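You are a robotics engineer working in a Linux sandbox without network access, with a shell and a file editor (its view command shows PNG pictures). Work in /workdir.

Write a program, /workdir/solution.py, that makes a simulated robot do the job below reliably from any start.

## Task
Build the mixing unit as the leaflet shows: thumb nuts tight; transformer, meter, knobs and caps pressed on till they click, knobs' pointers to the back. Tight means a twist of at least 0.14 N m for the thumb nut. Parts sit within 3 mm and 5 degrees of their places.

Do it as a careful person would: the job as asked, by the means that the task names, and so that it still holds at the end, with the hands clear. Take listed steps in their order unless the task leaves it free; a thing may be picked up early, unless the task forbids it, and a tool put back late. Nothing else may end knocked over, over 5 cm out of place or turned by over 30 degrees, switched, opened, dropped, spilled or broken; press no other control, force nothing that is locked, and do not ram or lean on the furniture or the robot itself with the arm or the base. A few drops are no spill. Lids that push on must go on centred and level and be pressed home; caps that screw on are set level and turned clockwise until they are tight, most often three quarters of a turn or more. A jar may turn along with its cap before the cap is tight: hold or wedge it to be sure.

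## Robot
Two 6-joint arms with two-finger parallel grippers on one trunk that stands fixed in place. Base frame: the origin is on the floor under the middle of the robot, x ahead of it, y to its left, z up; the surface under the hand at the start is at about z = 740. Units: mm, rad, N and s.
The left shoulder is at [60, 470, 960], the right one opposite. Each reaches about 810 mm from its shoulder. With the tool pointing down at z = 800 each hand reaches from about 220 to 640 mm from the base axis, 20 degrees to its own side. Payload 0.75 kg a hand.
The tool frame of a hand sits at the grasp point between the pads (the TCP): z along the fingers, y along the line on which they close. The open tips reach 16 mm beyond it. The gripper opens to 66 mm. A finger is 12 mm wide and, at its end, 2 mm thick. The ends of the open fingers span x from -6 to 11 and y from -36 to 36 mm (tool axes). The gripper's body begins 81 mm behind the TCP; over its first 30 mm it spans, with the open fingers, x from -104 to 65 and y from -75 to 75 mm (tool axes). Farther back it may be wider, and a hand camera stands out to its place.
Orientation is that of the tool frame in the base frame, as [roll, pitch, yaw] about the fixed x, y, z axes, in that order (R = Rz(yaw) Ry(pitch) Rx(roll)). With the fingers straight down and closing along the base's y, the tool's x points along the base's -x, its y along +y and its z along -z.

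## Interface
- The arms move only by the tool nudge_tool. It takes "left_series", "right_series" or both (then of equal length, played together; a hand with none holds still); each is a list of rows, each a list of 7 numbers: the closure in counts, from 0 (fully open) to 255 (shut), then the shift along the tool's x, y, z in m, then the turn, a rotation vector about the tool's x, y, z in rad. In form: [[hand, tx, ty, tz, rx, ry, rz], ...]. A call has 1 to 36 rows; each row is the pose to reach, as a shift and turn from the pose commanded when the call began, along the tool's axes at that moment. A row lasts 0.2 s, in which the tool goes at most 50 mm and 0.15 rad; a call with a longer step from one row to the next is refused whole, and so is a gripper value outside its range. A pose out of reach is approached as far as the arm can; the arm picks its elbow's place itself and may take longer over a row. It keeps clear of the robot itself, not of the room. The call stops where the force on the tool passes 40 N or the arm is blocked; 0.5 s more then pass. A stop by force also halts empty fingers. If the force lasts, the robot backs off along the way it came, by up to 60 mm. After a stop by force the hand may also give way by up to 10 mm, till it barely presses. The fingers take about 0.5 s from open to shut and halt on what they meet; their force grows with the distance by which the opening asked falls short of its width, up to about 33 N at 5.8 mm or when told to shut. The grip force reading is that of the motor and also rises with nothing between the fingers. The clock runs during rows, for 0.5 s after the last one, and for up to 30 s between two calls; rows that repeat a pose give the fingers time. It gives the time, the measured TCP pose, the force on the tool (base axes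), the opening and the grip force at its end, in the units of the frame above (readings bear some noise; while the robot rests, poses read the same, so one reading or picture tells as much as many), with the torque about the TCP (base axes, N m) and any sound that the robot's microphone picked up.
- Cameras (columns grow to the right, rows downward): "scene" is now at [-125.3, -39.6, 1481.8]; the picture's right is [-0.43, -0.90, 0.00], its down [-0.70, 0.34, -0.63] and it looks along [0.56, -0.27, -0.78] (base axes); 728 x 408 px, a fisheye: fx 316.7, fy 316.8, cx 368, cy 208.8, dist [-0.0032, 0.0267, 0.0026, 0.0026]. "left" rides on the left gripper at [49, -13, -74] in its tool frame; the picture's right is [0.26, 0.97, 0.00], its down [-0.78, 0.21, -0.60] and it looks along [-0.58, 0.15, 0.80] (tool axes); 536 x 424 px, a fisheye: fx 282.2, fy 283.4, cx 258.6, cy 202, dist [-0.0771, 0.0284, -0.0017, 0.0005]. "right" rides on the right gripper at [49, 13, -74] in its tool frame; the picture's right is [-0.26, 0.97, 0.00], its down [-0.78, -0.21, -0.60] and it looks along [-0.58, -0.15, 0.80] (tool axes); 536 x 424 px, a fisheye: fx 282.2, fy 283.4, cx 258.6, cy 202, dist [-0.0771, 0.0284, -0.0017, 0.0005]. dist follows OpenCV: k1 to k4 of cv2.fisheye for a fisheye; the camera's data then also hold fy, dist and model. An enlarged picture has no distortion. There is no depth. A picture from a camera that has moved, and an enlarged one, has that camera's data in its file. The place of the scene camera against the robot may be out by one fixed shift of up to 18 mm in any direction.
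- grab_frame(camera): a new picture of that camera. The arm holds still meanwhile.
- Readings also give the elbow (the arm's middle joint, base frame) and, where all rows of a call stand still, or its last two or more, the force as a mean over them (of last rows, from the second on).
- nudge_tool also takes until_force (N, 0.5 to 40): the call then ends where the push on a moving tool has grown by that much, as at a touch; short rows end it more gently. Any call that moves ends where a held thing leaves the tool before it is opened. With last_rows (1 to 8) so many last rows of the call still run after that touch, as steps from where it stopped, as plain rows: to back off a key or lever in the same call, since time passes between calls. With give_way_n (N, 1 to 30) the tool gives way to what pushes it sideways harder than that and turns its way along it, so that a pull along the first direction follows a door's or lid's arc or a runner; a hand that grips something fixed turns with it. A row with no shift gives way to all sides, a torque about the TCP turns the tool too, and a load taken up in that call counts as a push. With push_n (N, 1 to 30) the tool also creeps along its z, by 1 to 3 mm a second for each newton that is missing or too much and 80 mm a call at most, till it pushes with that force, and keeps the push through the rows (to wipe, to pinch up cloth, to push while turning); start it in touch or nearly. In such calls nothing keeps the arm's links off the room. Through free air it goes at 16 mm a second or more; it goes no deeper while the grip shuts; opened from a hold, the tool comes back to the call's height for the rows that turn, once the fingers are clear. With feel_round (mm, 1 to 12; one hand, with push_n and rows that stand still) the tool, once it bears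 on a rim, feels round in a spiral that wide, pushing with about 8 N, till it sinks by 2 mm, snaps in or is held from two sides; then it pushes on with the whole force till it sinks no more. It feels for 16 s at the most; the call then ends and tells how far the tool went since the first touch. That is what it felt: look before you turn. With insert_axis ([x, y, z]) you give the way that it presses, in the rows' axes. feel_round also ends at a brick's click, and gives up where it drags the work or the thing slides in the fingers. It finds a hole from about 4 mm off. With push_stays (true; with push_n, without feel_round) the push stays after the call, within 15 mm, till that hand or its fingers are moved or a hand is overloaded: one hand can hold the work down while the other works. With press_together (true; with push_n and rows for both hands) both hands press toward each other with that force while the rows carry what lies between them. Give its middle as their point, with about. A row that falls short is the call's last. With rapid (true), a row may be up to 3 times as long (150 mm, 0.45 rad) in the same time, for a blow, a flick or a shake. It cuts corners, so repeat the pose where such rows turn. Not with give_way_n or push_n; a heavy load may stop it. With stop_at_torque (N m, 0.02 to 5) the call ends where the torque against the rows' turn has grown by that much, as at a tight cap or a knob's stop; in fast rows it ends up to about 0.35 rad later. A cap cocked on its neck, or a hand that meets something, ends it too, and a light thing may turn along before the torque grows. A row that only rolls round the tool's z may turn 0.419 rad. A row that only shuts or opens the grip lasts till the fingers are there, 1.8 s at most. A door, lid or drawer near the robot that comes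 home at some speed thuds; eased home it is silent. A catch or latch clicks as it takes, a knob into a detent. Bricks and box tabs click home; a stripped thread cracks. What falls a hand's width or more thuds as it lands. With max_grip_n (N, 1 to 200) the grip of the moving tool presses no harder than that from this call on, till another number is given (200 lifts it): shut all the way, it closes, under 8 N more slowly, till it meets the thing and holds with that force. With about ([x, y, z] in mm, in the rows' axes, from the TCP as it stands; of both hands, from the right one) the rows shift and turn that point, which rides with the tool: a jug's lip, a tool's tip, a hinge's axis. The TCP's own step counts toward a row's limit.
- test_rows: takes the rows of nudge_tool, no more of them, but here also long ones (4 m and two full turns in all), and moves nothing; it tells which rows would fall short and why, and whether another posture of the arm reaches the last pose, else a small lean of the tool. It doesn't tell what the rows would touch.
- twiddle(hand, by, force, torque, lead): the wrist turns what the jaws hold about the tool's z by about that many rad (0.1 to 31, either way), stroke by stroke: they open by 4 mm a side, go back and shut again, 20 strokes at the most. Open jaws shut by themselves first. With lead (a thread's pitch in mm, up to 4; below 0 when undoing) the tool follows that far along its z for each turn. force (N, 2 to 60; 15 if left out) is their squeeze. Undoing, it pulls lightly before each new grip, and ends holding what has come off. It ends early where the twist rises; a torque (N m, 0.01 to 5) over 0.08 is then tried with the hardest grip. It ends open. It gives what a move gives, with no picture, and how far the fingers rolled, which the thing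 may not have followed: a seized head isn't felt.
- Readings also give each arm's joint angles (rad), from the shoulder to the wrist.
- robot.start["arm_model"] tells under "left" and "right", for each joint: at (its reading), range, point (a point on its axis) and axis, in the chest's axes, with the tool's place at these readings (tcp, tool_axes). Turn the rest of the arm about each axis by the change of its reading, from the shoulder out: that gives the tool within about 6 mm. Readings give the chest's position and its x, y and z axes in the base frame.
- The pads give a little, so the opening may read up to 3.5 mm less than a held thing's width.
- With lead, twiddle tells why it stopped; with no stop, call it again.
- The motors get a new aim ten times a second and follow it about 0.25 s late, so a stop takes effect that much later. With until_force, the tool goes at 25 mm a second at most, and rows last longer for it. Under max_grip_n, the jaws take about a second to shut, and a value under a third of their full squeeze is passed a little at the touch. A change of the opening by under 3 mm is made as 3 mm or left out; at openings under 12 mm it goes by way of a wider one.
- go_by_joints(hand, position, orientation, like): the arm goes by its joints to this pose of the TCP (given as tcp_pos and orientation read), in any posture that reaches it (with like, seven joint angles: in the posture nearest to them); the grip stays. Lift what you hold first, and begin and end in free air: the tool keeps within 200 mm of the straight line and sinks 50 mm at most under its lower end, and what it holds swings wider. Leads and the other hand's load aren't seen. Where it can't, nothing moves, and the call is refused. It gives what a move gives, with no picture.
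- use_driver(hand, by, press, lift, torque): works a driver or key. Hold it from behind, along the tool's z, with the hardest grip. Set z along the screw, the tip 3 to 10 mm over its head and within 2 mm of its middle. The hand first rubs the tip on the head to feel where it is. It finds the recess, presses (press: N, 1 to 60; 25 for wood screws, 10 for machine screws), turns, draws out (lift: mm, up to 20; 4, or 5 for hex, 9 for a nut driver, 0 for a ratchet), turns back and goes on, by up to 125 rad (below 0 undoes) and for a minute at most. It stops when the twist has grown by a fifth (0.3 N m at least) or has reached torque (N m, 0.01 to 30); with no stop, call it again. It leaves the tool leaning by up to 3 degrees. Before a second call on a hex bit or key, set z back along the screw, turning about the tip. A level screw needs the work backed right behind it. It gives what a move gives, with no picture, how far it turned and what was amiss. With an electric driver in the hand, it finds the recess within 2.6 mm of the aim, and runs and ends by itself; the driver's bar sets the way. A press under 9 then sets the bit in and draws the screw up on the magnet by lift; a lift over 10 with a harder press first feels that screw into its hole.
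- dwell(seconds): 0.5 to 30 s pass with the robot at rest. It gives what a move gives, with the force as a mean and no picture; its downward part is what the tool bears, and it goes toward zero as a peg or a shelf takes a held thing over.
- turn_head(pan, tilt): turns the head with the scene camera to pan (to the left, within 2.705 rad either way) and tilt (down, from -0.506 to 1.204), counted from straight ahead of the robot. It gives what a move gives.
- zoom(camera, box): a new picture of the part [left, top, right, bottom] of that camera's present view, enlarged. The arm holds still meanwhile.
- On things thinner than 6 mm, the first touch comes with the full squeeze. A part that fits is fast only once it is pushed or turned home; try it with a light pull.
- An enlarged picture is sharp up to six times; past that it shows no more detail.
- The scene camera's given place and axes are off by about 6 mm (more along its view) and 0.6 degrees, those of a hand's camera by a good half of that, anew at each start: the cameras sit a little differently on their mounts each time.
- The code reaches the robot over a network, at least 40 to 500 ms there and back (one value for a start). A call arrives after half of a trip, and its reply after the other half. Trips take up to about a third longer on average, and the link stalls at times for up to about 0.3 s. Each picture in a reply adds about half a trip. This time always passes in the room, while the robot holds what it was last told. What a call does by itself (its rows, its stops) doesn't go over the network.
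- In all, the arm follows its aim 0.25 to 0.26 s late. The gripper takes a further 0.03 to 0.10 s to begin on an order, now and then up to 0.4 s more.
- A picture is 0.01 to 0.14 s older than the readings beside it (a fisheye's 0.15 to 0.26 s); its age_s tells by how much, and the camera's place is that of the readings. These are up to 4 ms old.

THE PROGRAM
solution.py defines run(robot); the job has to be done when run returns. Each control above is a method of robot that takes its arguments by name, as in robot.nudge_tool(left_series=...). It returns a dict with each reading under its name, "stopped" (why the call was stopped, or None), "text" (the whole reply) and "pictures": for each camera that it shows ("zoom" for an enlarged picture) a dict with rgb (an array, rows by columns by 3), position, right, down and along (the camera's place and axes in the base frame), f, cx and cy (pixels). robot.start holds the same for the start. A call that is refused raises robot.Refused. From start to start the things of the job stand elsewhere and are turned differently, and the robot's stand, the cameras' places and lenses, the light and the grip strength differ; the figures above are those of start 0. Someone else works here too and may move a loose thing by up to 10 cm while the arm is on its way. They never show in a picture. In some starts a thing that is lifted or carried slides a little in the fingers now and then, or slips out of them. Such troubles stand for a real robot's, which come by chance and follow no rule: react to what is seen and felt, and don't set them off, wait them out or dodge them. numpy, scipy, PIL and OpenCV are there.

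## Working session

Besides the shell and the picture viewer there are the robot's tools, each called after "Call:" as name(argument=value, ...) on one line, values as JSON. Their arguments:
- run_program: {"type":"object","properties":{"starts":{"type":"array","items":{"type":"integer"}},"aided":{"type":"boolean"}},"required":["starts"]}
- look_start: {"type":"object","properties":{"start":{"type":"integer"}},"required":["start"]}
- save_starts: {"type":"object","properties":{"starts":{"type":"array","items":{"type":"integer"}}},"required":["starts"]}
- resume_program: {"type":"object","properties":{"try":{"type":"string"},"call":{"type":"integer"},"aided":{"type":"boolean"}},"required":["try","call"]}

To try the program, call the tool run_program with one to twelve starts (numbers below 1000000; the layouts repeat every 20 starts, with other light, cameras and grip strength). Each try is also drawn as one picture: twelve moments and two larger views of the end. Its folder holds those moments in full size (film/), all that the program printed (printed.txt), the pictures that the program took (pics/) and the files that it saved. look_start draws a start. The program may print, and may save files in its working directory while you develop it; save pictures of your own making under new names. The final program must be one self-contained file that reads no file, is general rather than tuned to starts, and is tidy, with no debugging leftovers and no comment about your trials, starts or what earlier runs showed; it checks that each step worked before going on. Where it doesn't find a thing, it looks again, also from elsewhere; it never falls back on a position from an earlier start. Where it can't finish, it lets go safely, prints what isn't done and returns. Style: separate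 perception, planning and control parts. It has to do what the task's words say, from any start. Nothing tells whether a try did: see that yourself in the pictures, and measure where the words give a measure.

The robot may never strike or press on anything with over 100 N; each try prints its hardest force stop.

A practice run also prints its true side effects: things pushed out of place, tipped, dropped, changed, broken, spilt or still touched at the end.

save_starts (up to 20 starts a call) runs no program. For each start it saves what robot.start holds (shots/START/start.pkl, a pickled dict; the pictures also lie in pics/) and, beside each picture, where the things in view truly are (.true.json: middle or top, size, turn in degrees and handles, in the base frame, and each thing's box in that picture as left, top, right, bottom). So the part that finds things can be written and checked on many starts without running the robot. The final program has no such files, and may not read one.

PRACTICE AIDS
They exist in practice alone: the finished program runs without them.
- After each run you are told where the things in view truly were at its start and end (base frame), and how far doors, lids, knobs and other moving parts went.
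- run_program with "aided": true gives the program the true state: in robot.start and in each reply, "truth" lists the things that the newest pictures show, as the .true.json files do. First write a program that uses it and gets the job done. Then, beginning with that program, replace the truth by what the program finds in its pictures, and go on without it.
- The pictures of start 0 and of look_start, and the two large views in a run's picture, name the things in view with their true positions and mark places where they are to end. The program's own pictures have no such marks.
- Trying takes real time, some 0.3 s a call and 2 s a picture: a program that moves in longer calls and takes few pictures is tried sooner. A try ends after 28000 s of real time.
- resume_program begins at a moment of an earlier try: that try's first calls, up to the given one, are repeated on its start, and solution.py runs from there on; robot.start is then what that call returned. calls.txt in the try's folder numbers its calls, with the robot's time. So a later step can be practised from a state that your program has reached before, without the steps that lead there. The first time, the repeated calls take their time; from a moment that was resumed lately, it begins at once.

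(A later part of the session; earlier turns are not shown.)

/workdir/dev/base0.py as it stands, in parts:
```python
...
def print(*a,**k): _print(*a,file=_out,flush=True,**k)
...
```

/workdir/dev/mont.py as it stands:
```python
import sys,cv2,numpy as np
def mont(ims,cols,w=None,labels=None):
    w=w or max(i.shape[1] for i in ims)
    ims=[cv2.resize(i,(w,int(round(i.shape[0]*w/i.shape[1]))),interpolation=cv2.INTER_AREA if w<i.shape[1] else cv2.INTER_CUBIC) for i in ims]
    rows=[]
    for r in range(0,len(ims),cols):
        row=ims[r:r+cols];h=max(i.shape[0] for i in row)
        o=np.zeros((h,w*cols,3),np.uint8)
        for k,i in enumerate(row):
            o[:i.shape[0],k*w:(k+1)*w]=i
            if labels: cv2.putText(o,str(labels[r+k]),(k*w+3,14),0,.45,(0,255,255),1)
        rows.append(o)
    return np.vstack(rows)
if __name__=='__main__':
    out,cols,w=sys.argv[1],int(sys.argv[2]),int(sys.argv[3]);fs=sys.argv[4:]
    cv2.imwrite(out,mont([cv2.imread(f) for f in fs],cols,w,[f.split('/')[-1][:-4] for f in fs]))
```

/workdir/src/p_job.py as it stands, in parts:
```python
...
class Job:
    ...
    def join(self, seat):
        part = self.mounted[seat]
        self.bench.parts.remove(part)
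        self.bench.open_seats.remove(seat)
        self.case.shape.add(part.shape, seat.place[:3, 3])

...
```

```bash
cd /workdir && grep -a -v "settle\|withheld\|parts \[" runs/056_start304/out.txt | awk '/^\[372 /{f=1} /STEP 5/{f=0} f' | cut -c1-170; sed -n 150,275p src/l_grips.py; cat src/k_planning.py | sed -n 1,120p
```

```text
[372 1190s]     regrip 0.74 0.74 [ 0. -0.  0.]
[372 1190s]     hold 0.74 [ 0.13 -0.07 -0.08  9.25 -1.13 -0.15] 20.6 30.4
[372 1190s]     sight case [0.85] 734 [-1.25  0.33  0.04 -1.4   4.65  2.96]
[372 1190s]     seat 0.84 556 [0.1  0.23 0.03] [0.02 0.02 0.09]
[379 1196s]    dip (0, 0) sunk 1.96 [-0.25 -1.61  4.84 -3.98  3.87  6.16] [1.7, 1.3, -0.1]
[380 1198s]    sunk [-0.12 -1.95  0.16 -5.72  2.72  6.03]
[381 1201s]    press 8 [ 0.1  -0.2  -0.04 -0.43 -1.54  1.98] [-0.7, -0.3, -2.6] 0
[382 1204s]    press 15 [ 0.3  -0.3  -1.44  0.39 -1.02  1.92] [0.7, -0.1, -0.2] 0
[383 1207s]    press 22 [ 0.1  -0.19 -0.24 -2.62  1.82  2.1 ] [0.5, -1.0, -0.2] 0
[384 1208s]    >> nudge_tool stopped in row 7 (right hand): the force on the tool passed its limit at 40 N (the readings are from after the stop); the commanded pose is n
[384 1208s]    press 29 [ 0.   -0.19 -2.83 -1.02 -0.74  1.92] [-1.0, -0.8, 3.9] 0
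[386 1212s]     regrip 0.67 0.7 [ 0.64 -0.04 -0.48]
[386 1212s]     hold 0.67 [-0.7  -0.04 -1.72 -6.91 -3.77  0.03] 20.5 30.0
[390 1217s]     sight case [0.79] 1003 [ 0.39 -0.56 -0.06  5.21 -4.59 -1.33]
[391 1219s]    mounted transformer [0.74, 0.75, 0.39] [ -0.73  -0.59  -1.14 -15.76  22.82   0.05] [([504.0, -224.0, 774.0], [762.0, 786.0], 143.0, 180)]
[397 1224s]    press 8 [-1.2  -0.79  0.08 -2.38  2.09 -0.01] [-2.2, -0.6, -1.1] 0
[398 1227s]    press 15 [-0.99 -0.88  0.08 -1.6   4.79  1.  ] [-1.6, -0.4, -0.1] 0
[399 1230s]    press 22 [-0.2  -0.49  0.67 -2.35  2.11  0.06] [-3.0, -2.3, -0.3] 0
[400 1232s]    press 29 [ 0.11 -0.38  0.47 -2.35  2.11  0.06] [-1.5, -1.4, -0.3] 0
[401 1235s]    press 35 [-0.39 -0.79 -0.12 -0.62  3.05 -0.04] [-2.6, -0.8, 0.1] 0
[405 1238s]     sight case [0.79] 1042 [-0.22 -0.21 -0.01  4.74 -2.71  1.06]
[406 1239s]    mounted transformer [0.76, 0.76, 0.76] [ -0.55  -0.4   -0.79 -12.07  22.12   0.07] [([504.0, -224.0, 774.0], [762.0, 786.0], 143.0, 180)]
[406 1239s] CHECKPOINT s4 call 406
        for slant in (0, 7, -7, 14, -14) if grip.coming is grip.G else ():
            yield grip.slanted(grip.G[:3, 0] * slant * DEG, abs(slant) / 10)


def as_held(grip, T):
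    """Where a thing that lay at T in the tool's frame lies once the fingers have squared it and drawn it between them."""
    point = apply(grip.G, PAD)
    T = turned(T, turn_onto(T[:3, :3] @ grip.G[:3, 1], EY), apply(T, point))
    return shifted(T, -EY * apply(T, point)[1])


def way_up(T):
    """The direction nearest to straight up in which the open fingers leave what is between them."""
    return unit(EZ - T[2, 1] * T[:3, 1])


def awkwardness(arm, poses):
    """A cost for each pose of the tool: it grows with the lean, the stretch of the arm and the turn of the wrist."""
    wrists = poses[:, :3, 3] - poses[:, :3, 2] * HAND + EZ * HOVER - arm.shoulder
    stretch = np.linalg.norm(wrists, axis=1)
    lean = np.arccos(np.clip(-poses[:, 2, 2], -1, 1))
    turn = wrap(np.arctan2(-poses[:, 0, 1], poses[:, 1, 1]) - np.arctan2(wrists[:, 1], wrists[:, 0]))
    cost = 0.2 * lean + (lean / 0.8) ** 2 + 0.03 * turn ** 2 + (np.maximum(stretch - 550, 0) / 60) ** 2
    return np.where((stretch < WRIST_REACH) & (lean < 1.0), cost, np.inf)


def can_reach_in(arm, T, opening, obstacles):
    """Whether the open hand can come down to a pose."""
    poses = [shifted(T, way_up(T) * height) for height in (0, 12, HOVER)]
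    return (all(joint_room(arm, P) > 0 for P in poses)
            and all(finger_room(P, opening, obstacles, 3) > 2.2 and arm_room(arm, P, obstacles, 11) > 10 for P in poses))


def clear_above(T, opening, obstacles):
    """The pose over a grip at which the fingers are well clear of everything."""
    poses = [shifted(T, way_up(T) * height) for height in np.arange(HOVER, 90, 8)]
    return next((P for P in poses if finger_room(P, opening, obstacles) > 13), poses[-1])


def carries(arm, start, grips, goals, around_start, around_goal):
    """The grips and goals with which the arm can take a thing from its start and leave it, the best first.

    goals gives, for a grip, the poses at which the thing may be left and their costs.
    """
    options = []
    for grip in grips:
        T = start @ grip.coming
        failures = sum(shift < 10 and turn < 0.25 for shift, turn in (gap(T, other) for other in arm.failed_grips))
        taking = grip.cost + awkwardness(arm, T[None])[0] + 2 * failures
        if np.isfinite(taking):
            poses, costs = goals(grip)
            costs = costs + taking + awkwardness(arm, poses @ grip.G)
            options += [(costs[i], grip, poses[i]) for i in np.argsort(costs)[:60] if np.isfinite(costs[i])]
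    for cost, grip, goal in sorted(options, key=lambda option: option[0]):
        if grip.opening is None:
            grip.opening = next((grip.width + spare for spare in grip.spares
                                 if can_reach_in(arm, start @ grip.coming, grip.width + spare, around_start)), 0)
        if grip.opening and can_reach_in(arm, goal @ grip.leaving, grip.width + grip.gap, around_goal):
            yield Plan(cost, arm.name, grip, goal)


def seat_goals(seat, period):
    """A seat in each of the turns that are as good."""
    poses = np.array([seat @ pose(rz(spin)) for spin in np.arange(0, 6.28, period or 20 * DEG)])
    return lambda grip: (poses, np.zeros(len(poses)))


def footprint(fixture, T):
    """Points that cover the underside of the case, the board or the panel."""
    a, b = np.array(fixture.size) / 2
    return apply(T, grid(np.linspace(-a, a, 19), np.linspace(-b, b, 27), [5]))


def free_spots(arm, mat, things, near):
    """Clear places on the mat in easy reach of an arm, with a cost that grows as they are cramped or far from a point."""
    points = apply(mat, grid(np.arange(-145, 150, 10), np.arange(-410, 420, 10), [0]))
    reach = np.linalg.norm((points - arm.shoulder)[:, :2], axis=1)
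    points = points[(reach > 280) & (reach < 572)]
    room = np.min([shape.distance(apply(inv(T), points + EZ * 6)) for shape, T in things], 0)
    costs = np.maximum(55 - room, 0) / 40 + np.linalg.norm(points - near, axis=1) / 250
    spots = []
    for i in np.argsort(costs):
        if len(spots) < 7 and room[i] > 26 and all(norm(points[i] - other) > 35 for other, _ in spots):
            spots.append((points[i], costs[i]))
    return spots


def stands(T):
    return T[2, 2] > 0.9


def resting_goals(kind, spots):
    """A part on free spots, in each of a grip's rests."""
    def goals(grip):
        poses, costs = [], []
        for R, cost in grip.rests:
            T = pose(R, -R @ kind.middle * (1, 1, 0) - EZ * (kind.skin @ R.T)[:, 2].min())
            for spot, cramp in spots:
                poses.append(pose(p=spot) @ YAWS @ T)
                costs.append(np.full(len(YAWS), cost + cramp))
        return np.concatenate(poses), np.concatenate(costs)
    return goals


YAWS = np.array([pose(rz(yaw)) for yaw in np.arange(0, 360, 24) * DEG])


def plan_view(arm, mount, point, obstacles, screens, side=None, distance=138.0, slant=32 * DEG, through=(14, 0, 16)):
    """A free pose from which the hand's camera sees a point at about this slant, from a given side or from any.

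    It looks past the screens as far as that can be done.
    """
    poses = np.array([view_pose(mount, point, distance, tool_axes(yaw, lean * DEG, yaw + aside * DEG), through)
                      for yaw in np.arange(0, 360, 20) * DEG for lean in (0, 12, 24, 36) for aside in (0, 60, -60, 180)])
    to_eye = unit(poses[:, :3, :3] @ mount[:3, 3] + poses[:, :3, 3] - point)
    if side is None:
        off = np.arccos(to_eye[:, 2]) - slant
    else:
        off = np.arccos(np.clip(to_eye @ (unit(side * (1, 1, 0)) * np.sin(slant) + EZ * np.cos(slant)), -1, 1))
    costs = 0.5 * awkwardness(arm, poses) + 6 * off ** 2
    for i in np.flatnonzero(np.isfinite(costs)):
        costs[i] += 0.25 * (13 - distance_to(screens, point + np.outer(np.arange(26, 110, 6), to_eye[i]), 13))
    return next((poses[i] for i in np.argsort(costs)
                 if np.isfinite(costs[i]) and is_free(arm, poses[i], 50, obstacles, 15)), None)
# =====================================================================================
# Planning: what an arm can reach without touching anything, and the way there
# =====================================================================================

WRIST_REACH = 596.0
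CRUISE_HEIGHT, CRUISE_ROOM = 890.0, 24.0
JOINT_MARGIN = np.array([0.1, 0.04, 0.1, 0.1, 0.1, 0.15])


def finger_skin():
    """Rows of x, z and outward distance that cover a finger."""
    rows = []
    for z in np.linspace(TIP, -70, 22):
        front = np.interp(z, (-81, -46, -30, TIP), (22, 28, 18.3, 9.1))
        back = np.interp(z, (-81, -50, TIP), (-36, -25, -1))
        thick = np.interp(z, (-42, -30, TIP), (22, 18.4, 1.6))
        rows += [(x, z, outward) for x in np.linspace(back, front, 3 if z > 0 else 6) for outward in (0, thick)]
    return np.array(rows)


FINGER_SKIN = finger_skin()
RAIL = grid([-26, 0, 26], np.linspace(-76, 76, 11), [-73, -103])
BRACKET = grid(np.linspace(-121, -40, 6), [-26, 0, 26], [-93, -116, -140])
CAMERA = grid([45, 65], [-27, 0, 27], [-68, -97])
HAND_SKIN = np.vstack([RAIL, BRACKET, CAMERA])


def finger_points(opening):
    return np.hstack([finger_point(side, opening, *FINGER_SKIN.T) for side in (1, -1)]).T


def distance_to(obstacles, points, near=60.0):
    """The least distance from the points to the obstacles, up to near."""
    least = near
    for shape, T in obstacles:
        local = (points - T[:3, 3]) @ T[:3, :3]
        close = local[((local > shape.bounds[0] - least) & (local < shape.bounds[1] + least)).all(1)]
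        if len(close):
            least = min(least, shape.distance(close).min())
    return least


def arm_room(arm, T, obstacles, near=30.0):
    """The room left round the body of the hand and the forearm when the tool is at T."""
    elbow, wrist = arm.linkage.frames(arm.linkage.inverse(T))[0][2:4]
    links = np.vstack([np.linspace(elbow, wrist, 13), np.linspace(wrist, apply(T, (0, 0, -125)), 4)])
    return min(distance_to(obstacles, apply(T, HAND_SKIN), near), distance_to(obstacles, links, near + 38) - 38)


def arm_blockers(arm):
    """Rough shapes for what an arm hides from the head."""
    joints, _, T = arm.linkage.frames(arm.joints)
    chain = [joints[0] - EZ * 150, joints[0], joints[2], joints[3], apply(T, (0, 0, -90))]
    blockers = [(hand_shape(arm.opening), arm.tool, -4.0)]
    for a, b in zip(chain, chain[1:]):
        link = Shape(1e3)
        link.cylinder(0, 0, -40, norm(b - a) + 40, 105)
        blockers.append((link, pose(turn_onto(EZ, b - a), a), 0.0))
    return blockers


def finger_room(T, opening, obstacles, near=30.0):
    return distance_to(obstacles, apply(T, finger_points(opening)), near)


def joint_room(arm, T):
    """How far, in rad, a pose is from the ends of the joints' ranges; negative where it is out of reach."""
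    T = shifted(T, arm.linkage.shoulder - arm.shoulder)
    spare = WRIST_REACH - norm(arm.linkage.wrist_offset(T))
    if spare < 0:
        return spare
    q = arm.linkage.inverse(T)
    return min((q - JOINT_RANGE[:, 0] - JOINT_MARGIN).min(), (JOINT_RANGE[:, 1] - q - JOINT_MARGIN).min(),
               q[4] - 0.3, 1.7 - abs(q[3]))


def is_free(arm, T, opening, obstacles, room):
    return (joint_room(arm, T) > 0 and arm_room(arm, T, obstacles, room) >= room
            and finger_room(T, opening, obstacles, room) >= room)


def free_turn(arm, T, centre, sense, obstacles):
    """How far the hand can turn about the upright through a point; sense is 1 for clockwise and -1 for the other way."""
    def is_blocked(P):
        return abs(arm.linkage.inverse(P)[5]) > max(2.8, roll) or arm_room(arm, P, obstacles, 12) < min(12, room - 0.5)

    roll, room = abs(arm.linkage.inverse(T)[5]), arm_room(arm, T, obstacles, 13)
    angles = sense * np.arange(0, 5.8, 0.1)
    return next((a for a, b in zip(angles, angles[1:]) if is_blocked(turned(T, rz(-b), centre))), angles[-1])


def bearing(arm, point):
    return heading(point - arm.linkage.shoulder)


def view_pose(mount, point, distance, R, through=(14, 0, 16)):
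    """The tool's pose at which its camera sees a point from this far, in line with a point of the tool."""
    eye = mount[:3, 3]
    return pose(R, point - R @ (eye + unit(through - eye) * distance))


def drawn_in(arm, towards, radius, height):
    return pose(tool_axes(towards), (arm.linkage.shoulder + rz(towards) @ (radius, 0, 0)) * (1, 1, 0) + EZ * height)


def way_room(arm, start, goal, obstacles, load):
    """The least room for the arm, and for the fingers with their load, along the joints' straight way."""
    a, b = arm.calibration.joints_for(start), arm.calibration.joints_for(goal)
    shift, turn = gap(start, goal)[0], np.abs(b - a).max()
    carried = np.vstack([finger_points(arm.opening), *load])
    return np.min([(arm_room(arm, T, obstacles, 40), distance_to(obstacles, apply(T, carried), 40))
                   for T in map(arm.calibration.true_pose, np.linspace(a, b, int(np.ceil(max(shift / 15, turn / 0.12))) + 1))], 0)


def raised(arm, T, height):
    """A pose lifted to a height, and drawn towards the shoulder as far as the arm needs that."""
    T = shifted(T, EZ * max(height - T[2, 3], 0))
    inward = unit((arm.shoulder - T[:3, 3]) * (1, 1, 0))
    return next((P for P in (shifted(T, inward * d) for d in range(0, 50, 8)) if joint_room(arm, P) > 0), T)
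```

```bash
cd /workdir && cat > dev/audit.py <<'E'
import sys,re,glob
for pat in sys.argv[1:]:
  for f in sorted(glob.glob(f'/workdir/runs/{pat}_*/out.txt')):
    txt=open(f,errors='replace').read(); notes=[]
    steps=re.split(r'\] STEP ',txt)[1:]
    for s in steps:
        k=int(s.split()[0])
        if f'CHECKPOINT s{k}' not in s: notes.append(f'{k}:unfinished'); continue
        snaps=len(re.findall(r'heard: .*(snap|click)',s))
        m=[l for l in s.split('\n') if ' mounted ' in l]
        if k in (3,4) or 10<=k<=18:
            if snaps!=1: notes.append(f'{k}:snaps={snaps}')
        if 6<=k<=9 and ' tighten ' not in s: notes.append(f'{k}:not tight')
        if m:
            t=re.findall(r', (-?[\d.]+), (\d+)\)',m[-1])
            if t and all(int(x[1])>3 for x in t): notes.append(f'{k}:tilt={t}')
        other=set(re.findall(r'heard: ([^|\n]*)',s))-{'snap'}
        if other: notes.append(f'{k}:{other}')
    print(f.split('/')[-2],'last',steps[-1].split()[0] if steps else None,' '.join(notes))
E
python3 dev/audit.py 042 043 045 048 055 056 | cut -c1-170; grep -n "def transformer_details" -A16 src/c_things.py; grep -n "^class Kind" -A48 src/c_things.py
```

```text
042_start201 last 19 4:snaps=0 4:tilt=[('85.0', '180')]
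042_start203 last 19 
042_start204 last 19 4:snaps=0 4:tilt=[('-122.0', '180')]
042_start206 last None 
042_start207 last 19 
042_start208 last 19 
042_start209 last 19 
042_start210 last 19 
042_start213 last 19 
042_start214 last 19 
043_start220 last 19 
043_start222 last 3 3:unfinished
043_start225 last 2 2:unfinished
043_start226 last 19 
043_start231 last 1 1:unfinished
043_start232 last 19 
043_start235 last 19 
043_start236 last 19 
043_start237 last 19 
043_start238 last 19 
043_start239 last None 
045_start222 last 5 5:unfinished
045_start225 last 19 
045_start231 last 8 8:unfinished
045_start239 last 19 14:{'thud '}
045_start242 last 19 
045_start245 last 12 12:unfinished
045_start246 last 19 
045_start251 last 8 8:unfinished
045_start255 last 8 8:unfinished
045_start256 last 19 
045_start259 last 19 
048_start262 last 19 
048_start263 last 19 
048_start264 last 19 
048_start265 last 2 2:unfinished
048_start267 last 19 
048_start268 last 19 
048_start269 last 19 
048_start271 last 19 
048_start274 last 5 5:unfinished
048_start275 last 19 
048_start291 last 5 5:unfinished
055_start213 last 19 
055_start222 last 19 
055_start225 last 19 
055_start231 last 19 
055_start237 last 19 16:{'thud '}
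055_start245 last 19 
055_start246 last 19 
055_start264 last 19 
055_start265 last 19 
055_start291 last 19 14:{'thud '}
056_start3006 last 5 
056_start301 last 19 4:snaps=0 4:tilt=[('11.0', '180')]
056_start3013 last 5 4:snaps=0 4:tilt=[('-142.0', '180')]
056_start3015 last 4 4:unfinished
056_start302 last 19 
056_start303 last 19 
056_start304 last 19 4:snaps=0 4:tilt=[('143.0', '180')]
056_start307 last 19 
056_start308 last 19 
056_start309 last 19 
056_start310 last 19 
169:def transformer_details(s, diameter, top):
170-    s.cylinder(0, 0, 1.5, top - 1, diameter, edges="ts", weight=0.6)
171-    s.circle(0, 0, 1.5, diameter, facing=EZ, weight=0.4)
172-    s.cylinder(0, 0, top - 1, top, diameter - 2, edges="t")
173-    s.cylinder(0, 0, 0, 1.5, diameter - 2.5, edges="")
174-    s.circle(0, 0, 0, diameter - 2.5, facing=-EZ)
175-
176-
177-def knob_details(s, diameter, top):
178-    r = diameter / 2
179-    s.cylinder(0, 0, 0, top - 1, diameter)
180-    s.cylinder(0, 0, top - 1, top, diameter - 2, edges="t", weight=0.7)
181-    s.circle(0, 0, 0, 6.7, facing=-EZ)
182-    s.rectangle((r - 1) / 2, 0, top + 0.3, r - 1, 2.2, facing=EZ, weight=2.0)
183-    pointer, stripe = grid(np.linspace(2, r - 2.5, 4), [0], [top]), grid([r], [0], np.linspace(5, 13, 3))
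184-    for side in (1, -1):
185-        s.line((r + 0.2, side * 1.1, 2), (r + 0.2, side * 1.1, top - 2), facing=EX)
130:class Kind:
131-    """A kind of small part.
132-
133-    Its plain body, a box or a cylinder from the height low to the top, is what a search looks for. The whole
134-    shape then tells which way round the part is; a turn by period about its axis leaves it as it was.
135-    """
136-
137-    def __init__(self, name, size, colours, period, add_details, is_round=True, low=0.0):
138-        self.name, self.colours, self.period, self.is_round, self.low = name, colours, period, is_round, low
139-        self.size = np.array(size, float)
140-        self.height = size[2]
141-        self.middle = np.array([0, 0, (low + self.height) / 2])
142-        self.plain, self.shape = Shape(1.5), Shape(0.8)
143-        if not period:
144-            add_details(self.plain, size[0], self.height)
145-        elif is_round:
146-            self.plain.cylinder(0, 0, 0, self.height, size[0])
147-        else:
148-            self.plain.box(0, 0, 0, self.height, *size[:2])
149-        add_details(self.shape, size[0], self.height)
150-        spins = np.arange(0, period, 5 * DEG if is_round else np.pi) if period else [0]
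151-        flips = np.arange(0, 360, 180 if is_round else 90) * DEG
152-        self.turns = np.array([[turned(np.eye(4), rx(flip) @ rz(spin), self.middle) for spin in spins] for flip in flips])
153-        self.skin = self.shape.edge_points(EX * 1e3)[::2]
154-
155-    def resting_turns(self):
156-        """How the plain body may lie on a level top, up to a turn about the upright."""
157-        turns = [np.eye(3), rx(np.pi / 2)] + [ry(np.pi / 2)] * (not self.is_round)
158-        return turns + [R @ rx(np.pi) for R in turns] * (self.low > 0)
159-
160-
161-def nut_details(s, diameter, top):
162-    s.cylinder(0, 0, 3.9, top, diameter)
163-    s.cylinder(0, 0, 0, 3.9, 14.4)
164-    for z, facing in ((top, EZ), (0, -EZ)):
165-        s.circle(0, 0, z, 5.5, facing=facing)
166-        s.mark(grid([-4, 4], [-4, 0, 4], [z]), z * EZ, facing)
167-
168-
169-def transformer_details(s, diameter, top):
170-    s.cylinder(0, 0, 1.5, top - 1, diameter, edges="ts", weight=0.6)
171-    s.circle(0, 0, 1.5, diameter, facing=EZ, weight=0.4)
172-    s.cylinder(0, 0, top - 1, top, diameter - 2, edges="t")
173-    s.cylinder(0, 0, 0, 1.5, diameter - 2.5, edges="")
174-    s.circle(0, 0, 0, diameter - 2.5, facing=-EZ)
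175-
176-
177-def knob_details(s, diameter, top):
178-    r = diameter / 2
```

```bash
cd /workdir && python3 dev/mont.py /tmp/r93.png 5 370 $(ls runs/056_start304/ov/* | awk -F/ '{n=$4+0} (n>=277 && n<=406)' | grep -v "sight\|seat\|0290\|0327" | head -15)
```

```text
(no output)
```

View /tmp/r93.png

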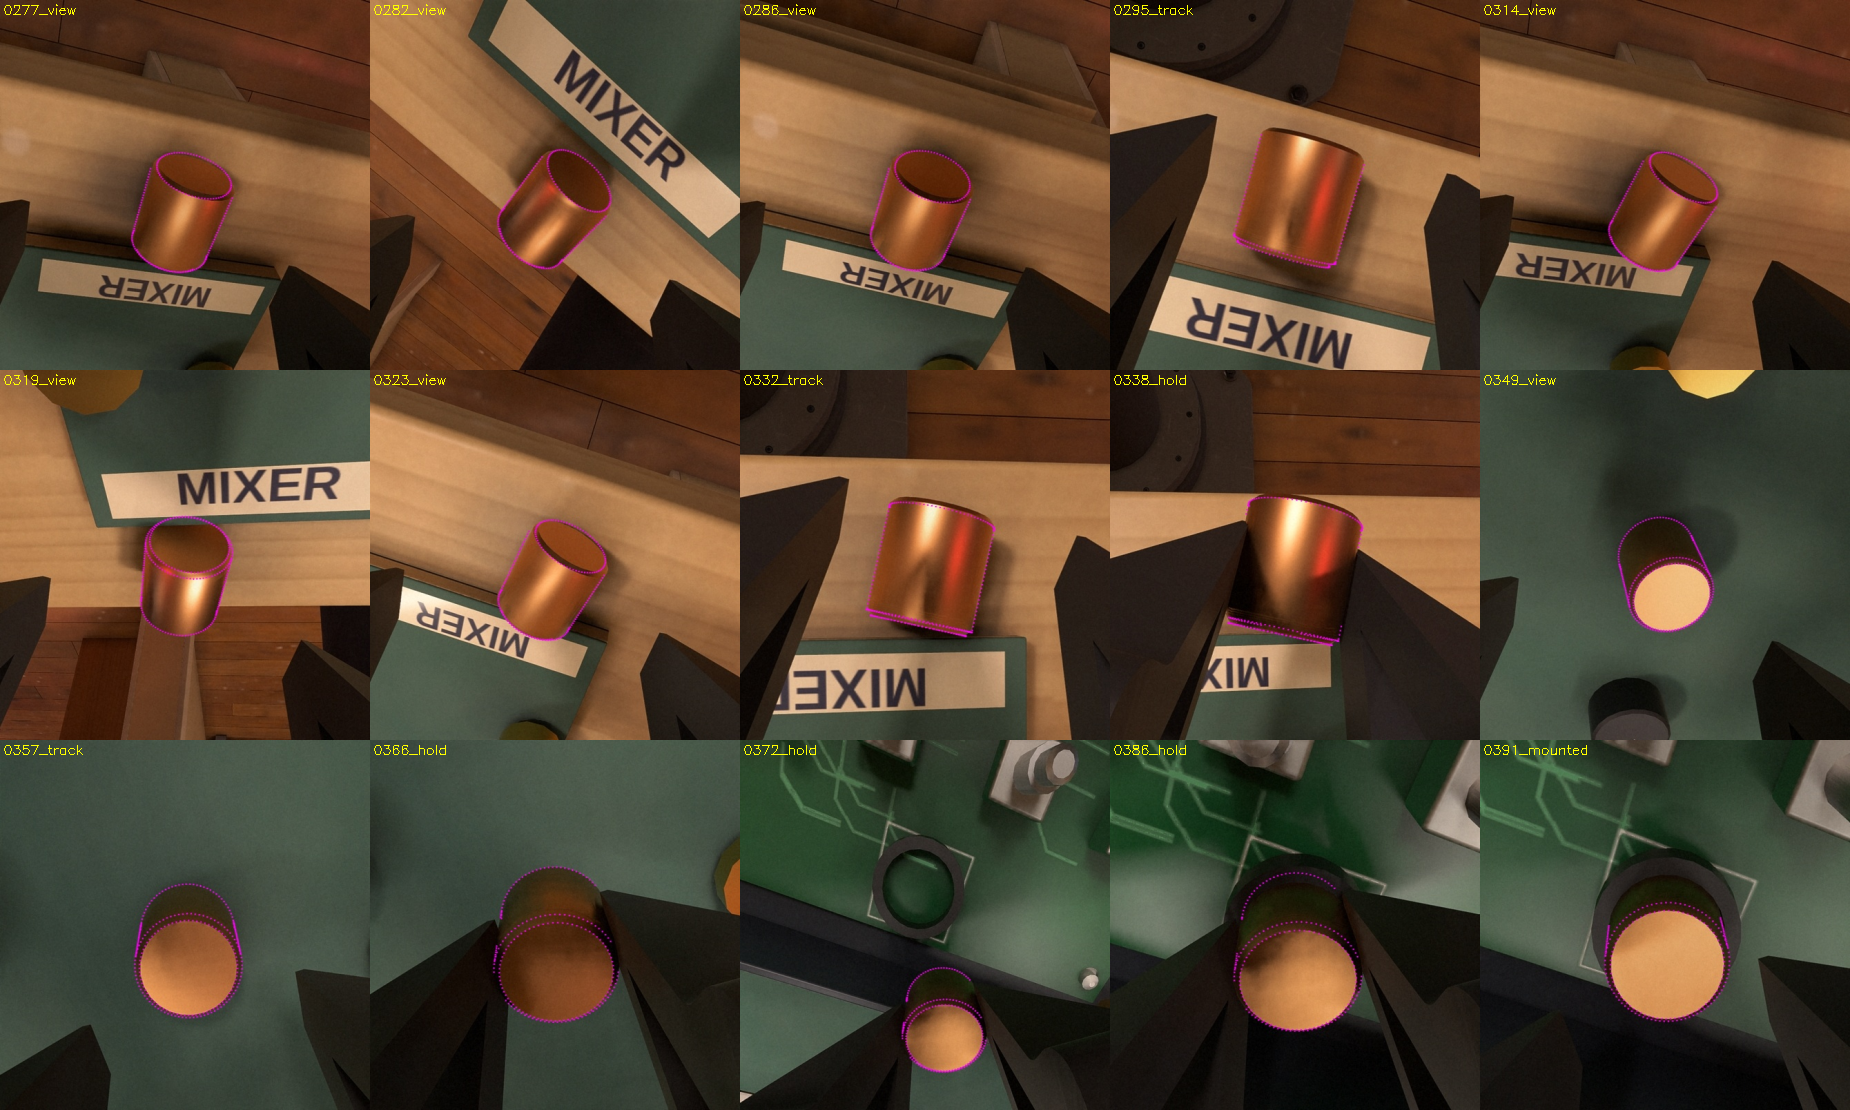

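```bash
cd /workdir && for r in 056_start301 042_start204 042_start201 048_start264 055_start264 056_start303 048_start263 056_start3013; do echo "== $r"; grep -a "transformer\|hold \|track " runs/$r/out.txt | awk '/STEP 4/{f=1} f' | awk '/mounted transformer/{print;exit} {print}' | grep -a -v "parts \[" | cut -c1-130 | grep -a "view\|relay\|DROP\|mounted"; done
```

```text
== 056_start301
[272 727s]     view left ('transformer', 0.91, 67, array([452.1, 223.1, 750.2]), 91, 13, 99)
[277 735s]     view left ('transformer', 0.88, 61, array([452.5, 222. , 750.5]), 90, 1, 99)
[283 745s]     view left ('transformer', 0.89, 83, array([451.2, 222.2, 750.6]), 91, 17, 99)
[292 776s] relay transformer left 2.88 [35, 42] [340.13  39.44 750.34] 0.9702957262759965
[318 809s]     view left ('transformer', 0.8, 67, array([337.2,  41.2, 760.1]), 1, 21, 99)
[352 885s]    mounted transformer [0.8, 0.79, 0.35] [-0.52 -0.41 -1.02 -5.83 22.58  0.06] [([505.0, -224.0, 774.0], [762.0, 786.0]
== 042_start204
[258 465s]     view left ('transformer', 0.83, 61, array([251.5, 152.2, 751.2]), 96, 10, 99)
[263 471s]     view left ('transformer', 0.9, 86, array([251.9, 151.6, 751. ]), 91, 16, 99)
[263 473s] relay transformer left 2.85 [35, 42] [325.08   7.74 750.35] 0.9702957262759965
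[286 493s]     view left ('transformer', 0.83, 69, array([325.1,   6.8, 760.2]), 1, 20, 99)
[327 553s]    mounted transformer [0.75, 0.75, 0.36] [ -0.48  -0.48  -0.93 -16.92  22.47   0.05] [([503.0, -225.0, 774.0], [762.0,
== 042_start201
[284 518s]     view left ('transformer', 0.86, 61, array([445.2, 218.5, 750.2]), 90, 12, 99)
[289 526s]     view left ('transformer', 0.77, 47, array([445.6, 217.8, 751.3]), 90, 10, 99)
[293 531s]     view left ('transformer', 0.83, 73, array([444.8, 218.2, 750.8]), 91, 4, 99)
[297 541s] relay transformer left 5.52 [20, 20] [348.88  30.48 758.95] 6.123233995736764e-17
[324 565s]     view left ('transformer', 0.86, 63, array([336.5,  32.3, 757.9]), 91, 3, 99)
[329 570s]     view left ('transformer', 0.86, 81, array([335.6,  32.1, 758.8]), 91, 16, 99)
[329 572s] relay transformer left 2.11 [36, 42] [334.35  30.81 750.36] 0.970295726275996
[352 596s]     view left ('transformer', 0.83, 70, array([335.9,  30.9, 760. ]), 1, 21, 99)
[395 651s]    mounted transformer [0.77, 0.77, 0.38] [ -0.72  -0.32  -0.68 -17.48  30.69   0.08] [([507.0, -224.0, 774.0], [762.0,
== 048_start264
[271 556s]     view left ('transformer', 0.82, 60, array([266.9, 153.9, 750.1]), 91, 6, 99)
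[275 564s]     view left ('transformer', 0.87, 60, array([266.7, 154.5, 751.3]), 90, 1, 99)
[280 572s]     view left ('transformer', 0.8, 58, array([267.2, 154.1, 750.3]), 91, 4, 99)
[289 745s] relay transformer left 5.16 [1, 0] [351.58   8.55 758.93] 6.123233995736766e-17
[315 783s]     view left ('transformer', 0.7, 47, array([358.5,  21.4, 760.1]), 90, 2, 99)
[319 791s]     view left ('transformer', 0.76, 63, array([358.1,  21.4, 759.3]), 90, 3, 99)
[324 797s]     view left ('transformer', 0.89, 91, array([358.8,  20.3, 758.5]), 90, 32, 99)
[329 804s] relay transformer left 2.22 [41, 35] [360.58  19.38 750.34] 0.9702957262759965
[355 826s]     view left ('transformer', 0.79, 69, array([360. ,  21.7, 760.1]), 1, 47, 99)
[390 868s]    mounted transformer [0.87, 0.87, 0.44] [  0.18  -0.23   0.84 -11.72 -13.34   0.1 ] [([505.0, -223.0, 774.0], [762.0,
== 055_start264
[262 617s]     view left ('transformer', 0.88, 73, array([266.9, 154.8, 751.2]), 90, 3, 99)
[266 622s]     view left ('transformer', 0.92, 79, array([266.2, 154.3, 751. ]), 90, 15, 99)
[271 630s]     view left ('transformer', 0.85, 69, array([266.4, 153.9, 750.7]), 91, 7, 99)
[280 710s] relay transformer left 5.26 [0, 0] [339.14  -5.42 758.93] 6.123233995736766e-17
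[306 740s]     view left ('transformer', 0.91, 66, array([340.2,   8.8, 758.3]), 90, 2, 99)
[311 745s]     view left ('transformer', 0.87, 64, array([339. ,   8.5, 759.8]), 91, 9, 99)
[316 751s]     view left ('transformer', 0.89, 88, array([339.9,   8.7, 758.5]), 90, 29, 99)
[320 759s] relay transformer left 2.25 [41, 35] [342.78   8.36 750.34] 0.9702957262759965
[345 782s]     view left ('transformer', 0.8, 72, array([342.5,   9.9, 760. ]), 0, 47, 99)
[376 814s]    mounted transformer [0.86, 0.86, 0.85] [-0.1  -0.04  0.21 -9.84 -7.84 -0.05] [([505.0, -224.0, 774.0], [762.0, 786.0
== 056_start303
[286 521s]     view left ('transformer', 0.78, 62, array([348.4, 251.1, 750.7]), 88, 30, 99)
[286 533s] relay transformer left 3.02 [26, 50] [313.98  35.46 750.33] 0.970295726275996
[314 573s]     view left ('transformer', 0.81, 72, array([313.2,  39.5, 760.6]), 1, 40, 99)
[351 630s]    mounted transformer [0.86, 0.86, 0.86] [  0.43   0.06   0.9  -11.35  -8.8   -0.04] [([462.0, -174.0, 774.0], [762.0,
== 048_start263
[291 568s]     view left ('transformer', 0.75, 57, array([367.3, 261.3, 751.3]), 89, 23, 99)
[291 575s] relay transformer left 3.08 [27, 50] [332.19  45.64 750.33] 0.9702957262759965
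[317 610s]     view left ('transformer', 0.87, 81, array([328.8,  50.8, 760. ]), 1, 45, 99)
[351 652s]    mounted transformer [0.9, 0.9, 0.9] [-0.29 -0.29  0.75 -9.5  -3.38  0.01] [([462.0, -173.0, 774.0], [762.0, 786.0], 
== 056_start3013
[316 1249s]     view left ('transformer', 0.86, 79, array([369. , 146.4, 759.9]), 0, 43, 99)
[316 1251s] relay transformer left 0.77 [0, 0] [350.74  19.54 747.99] 1.0
[340 1269s]     view left ('transformer', 0.81, 73, array([347.7,  24.5, 759.8]), 0, 40, 99)
[357 1286s] DROP transformer [-34.76 -26.95 108.33]
[381 1319s]     view right ('transformer', 0.22, -10, array([ 379.3, -348.1,  773.6]), 96, 1, 99)
[403 1363s]     view right ('transformer', 0.91, 65, array([ 396.3, -361.4,  770.8]), 116, 7, 99)
[408 1371s]     view right ('transformer', 0.75, 50, array([ 396.7, -363.2,  771.7]), 65, 22, 99)
[408 1378s] relay transformer right 3.02 [22, 35] [ 360.22 -432.1   750.29] 0.9702957262759965
[433 1406s]     view right ('transformer', 0.81, 60, array([ 353.5, -430.6,  760.2]), 1, 13, 99)
[466 1458s]    mounted transformer [0.77, 0.77, 0.45] [-0.54 -0.23 -0.86 -8.27 23.48  0.01] [([500.0, -224.0, 774.0], [762.0, 786.
```

```bash
cd /workdir; ls src dev | head -100; wc -l src/*.py; mkdir -p backup; cp -r src backup/src_$(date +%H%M)
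```

```text
dev:
Tscene.npy
audit.py
base0.py
build.py
d4.pkl
dips.py
e1.py
e10.py
e11.py
e12.py
e13.py
e14.py
e15.py
e16.py
e17.py
e18.py
e19.py
e2.py
e20.py
e21.py
e22.py
e23.py
e24.py
e25.py
e3.py
e4.py
e5.py
e6.py
e7.py
e8.py
e9.py
ed.py
final.py
g1.py
g10.py
g11.py
g12.py
g13.py
g14.py
g15.py
g16.py
g2.py
g3.py
g4.py
g5.py
g6.py
g7.py
g8.py
g9.py
h1.py
h2.py
h3.py
h4.py
h5.py
h6.py
h7.py
lay.py
lib.py
m1.py
m2.py
m3.py
m4.py
mont.py
names.py
o
p1.py
p2.py
p3.py
p4.py
p5.py
p6.py
p7.py
p8.py
q1.py
q2.py
q3.py
q4.py
r1.py
r10.py
r11.py
r12.py
r13.py
r14.py
r15.py
r16.py
r17.py
r18.py
r19.py
r2.py
r20.py
r21.py
r22.py
r23.py
r24.py
r25.py
r26.py
r27.py
r28.py
r29.py
   117 src/a_geometry.py
   121 src/b_shape.py
   295 src/c_things.py
   284 src/d_vision.py
    96 src/f_kinematics.py
    91 src/g_cameras.py
   202 src/h_control.py
   155 src/i_survey.py
   282 src/j_parts.py
   178 src/k_planning.py
   273 src/l_grips.py
   260 src/m_bench.py
   536 src/n_hand.py
   297 src/p_job.py
  3187 total
```

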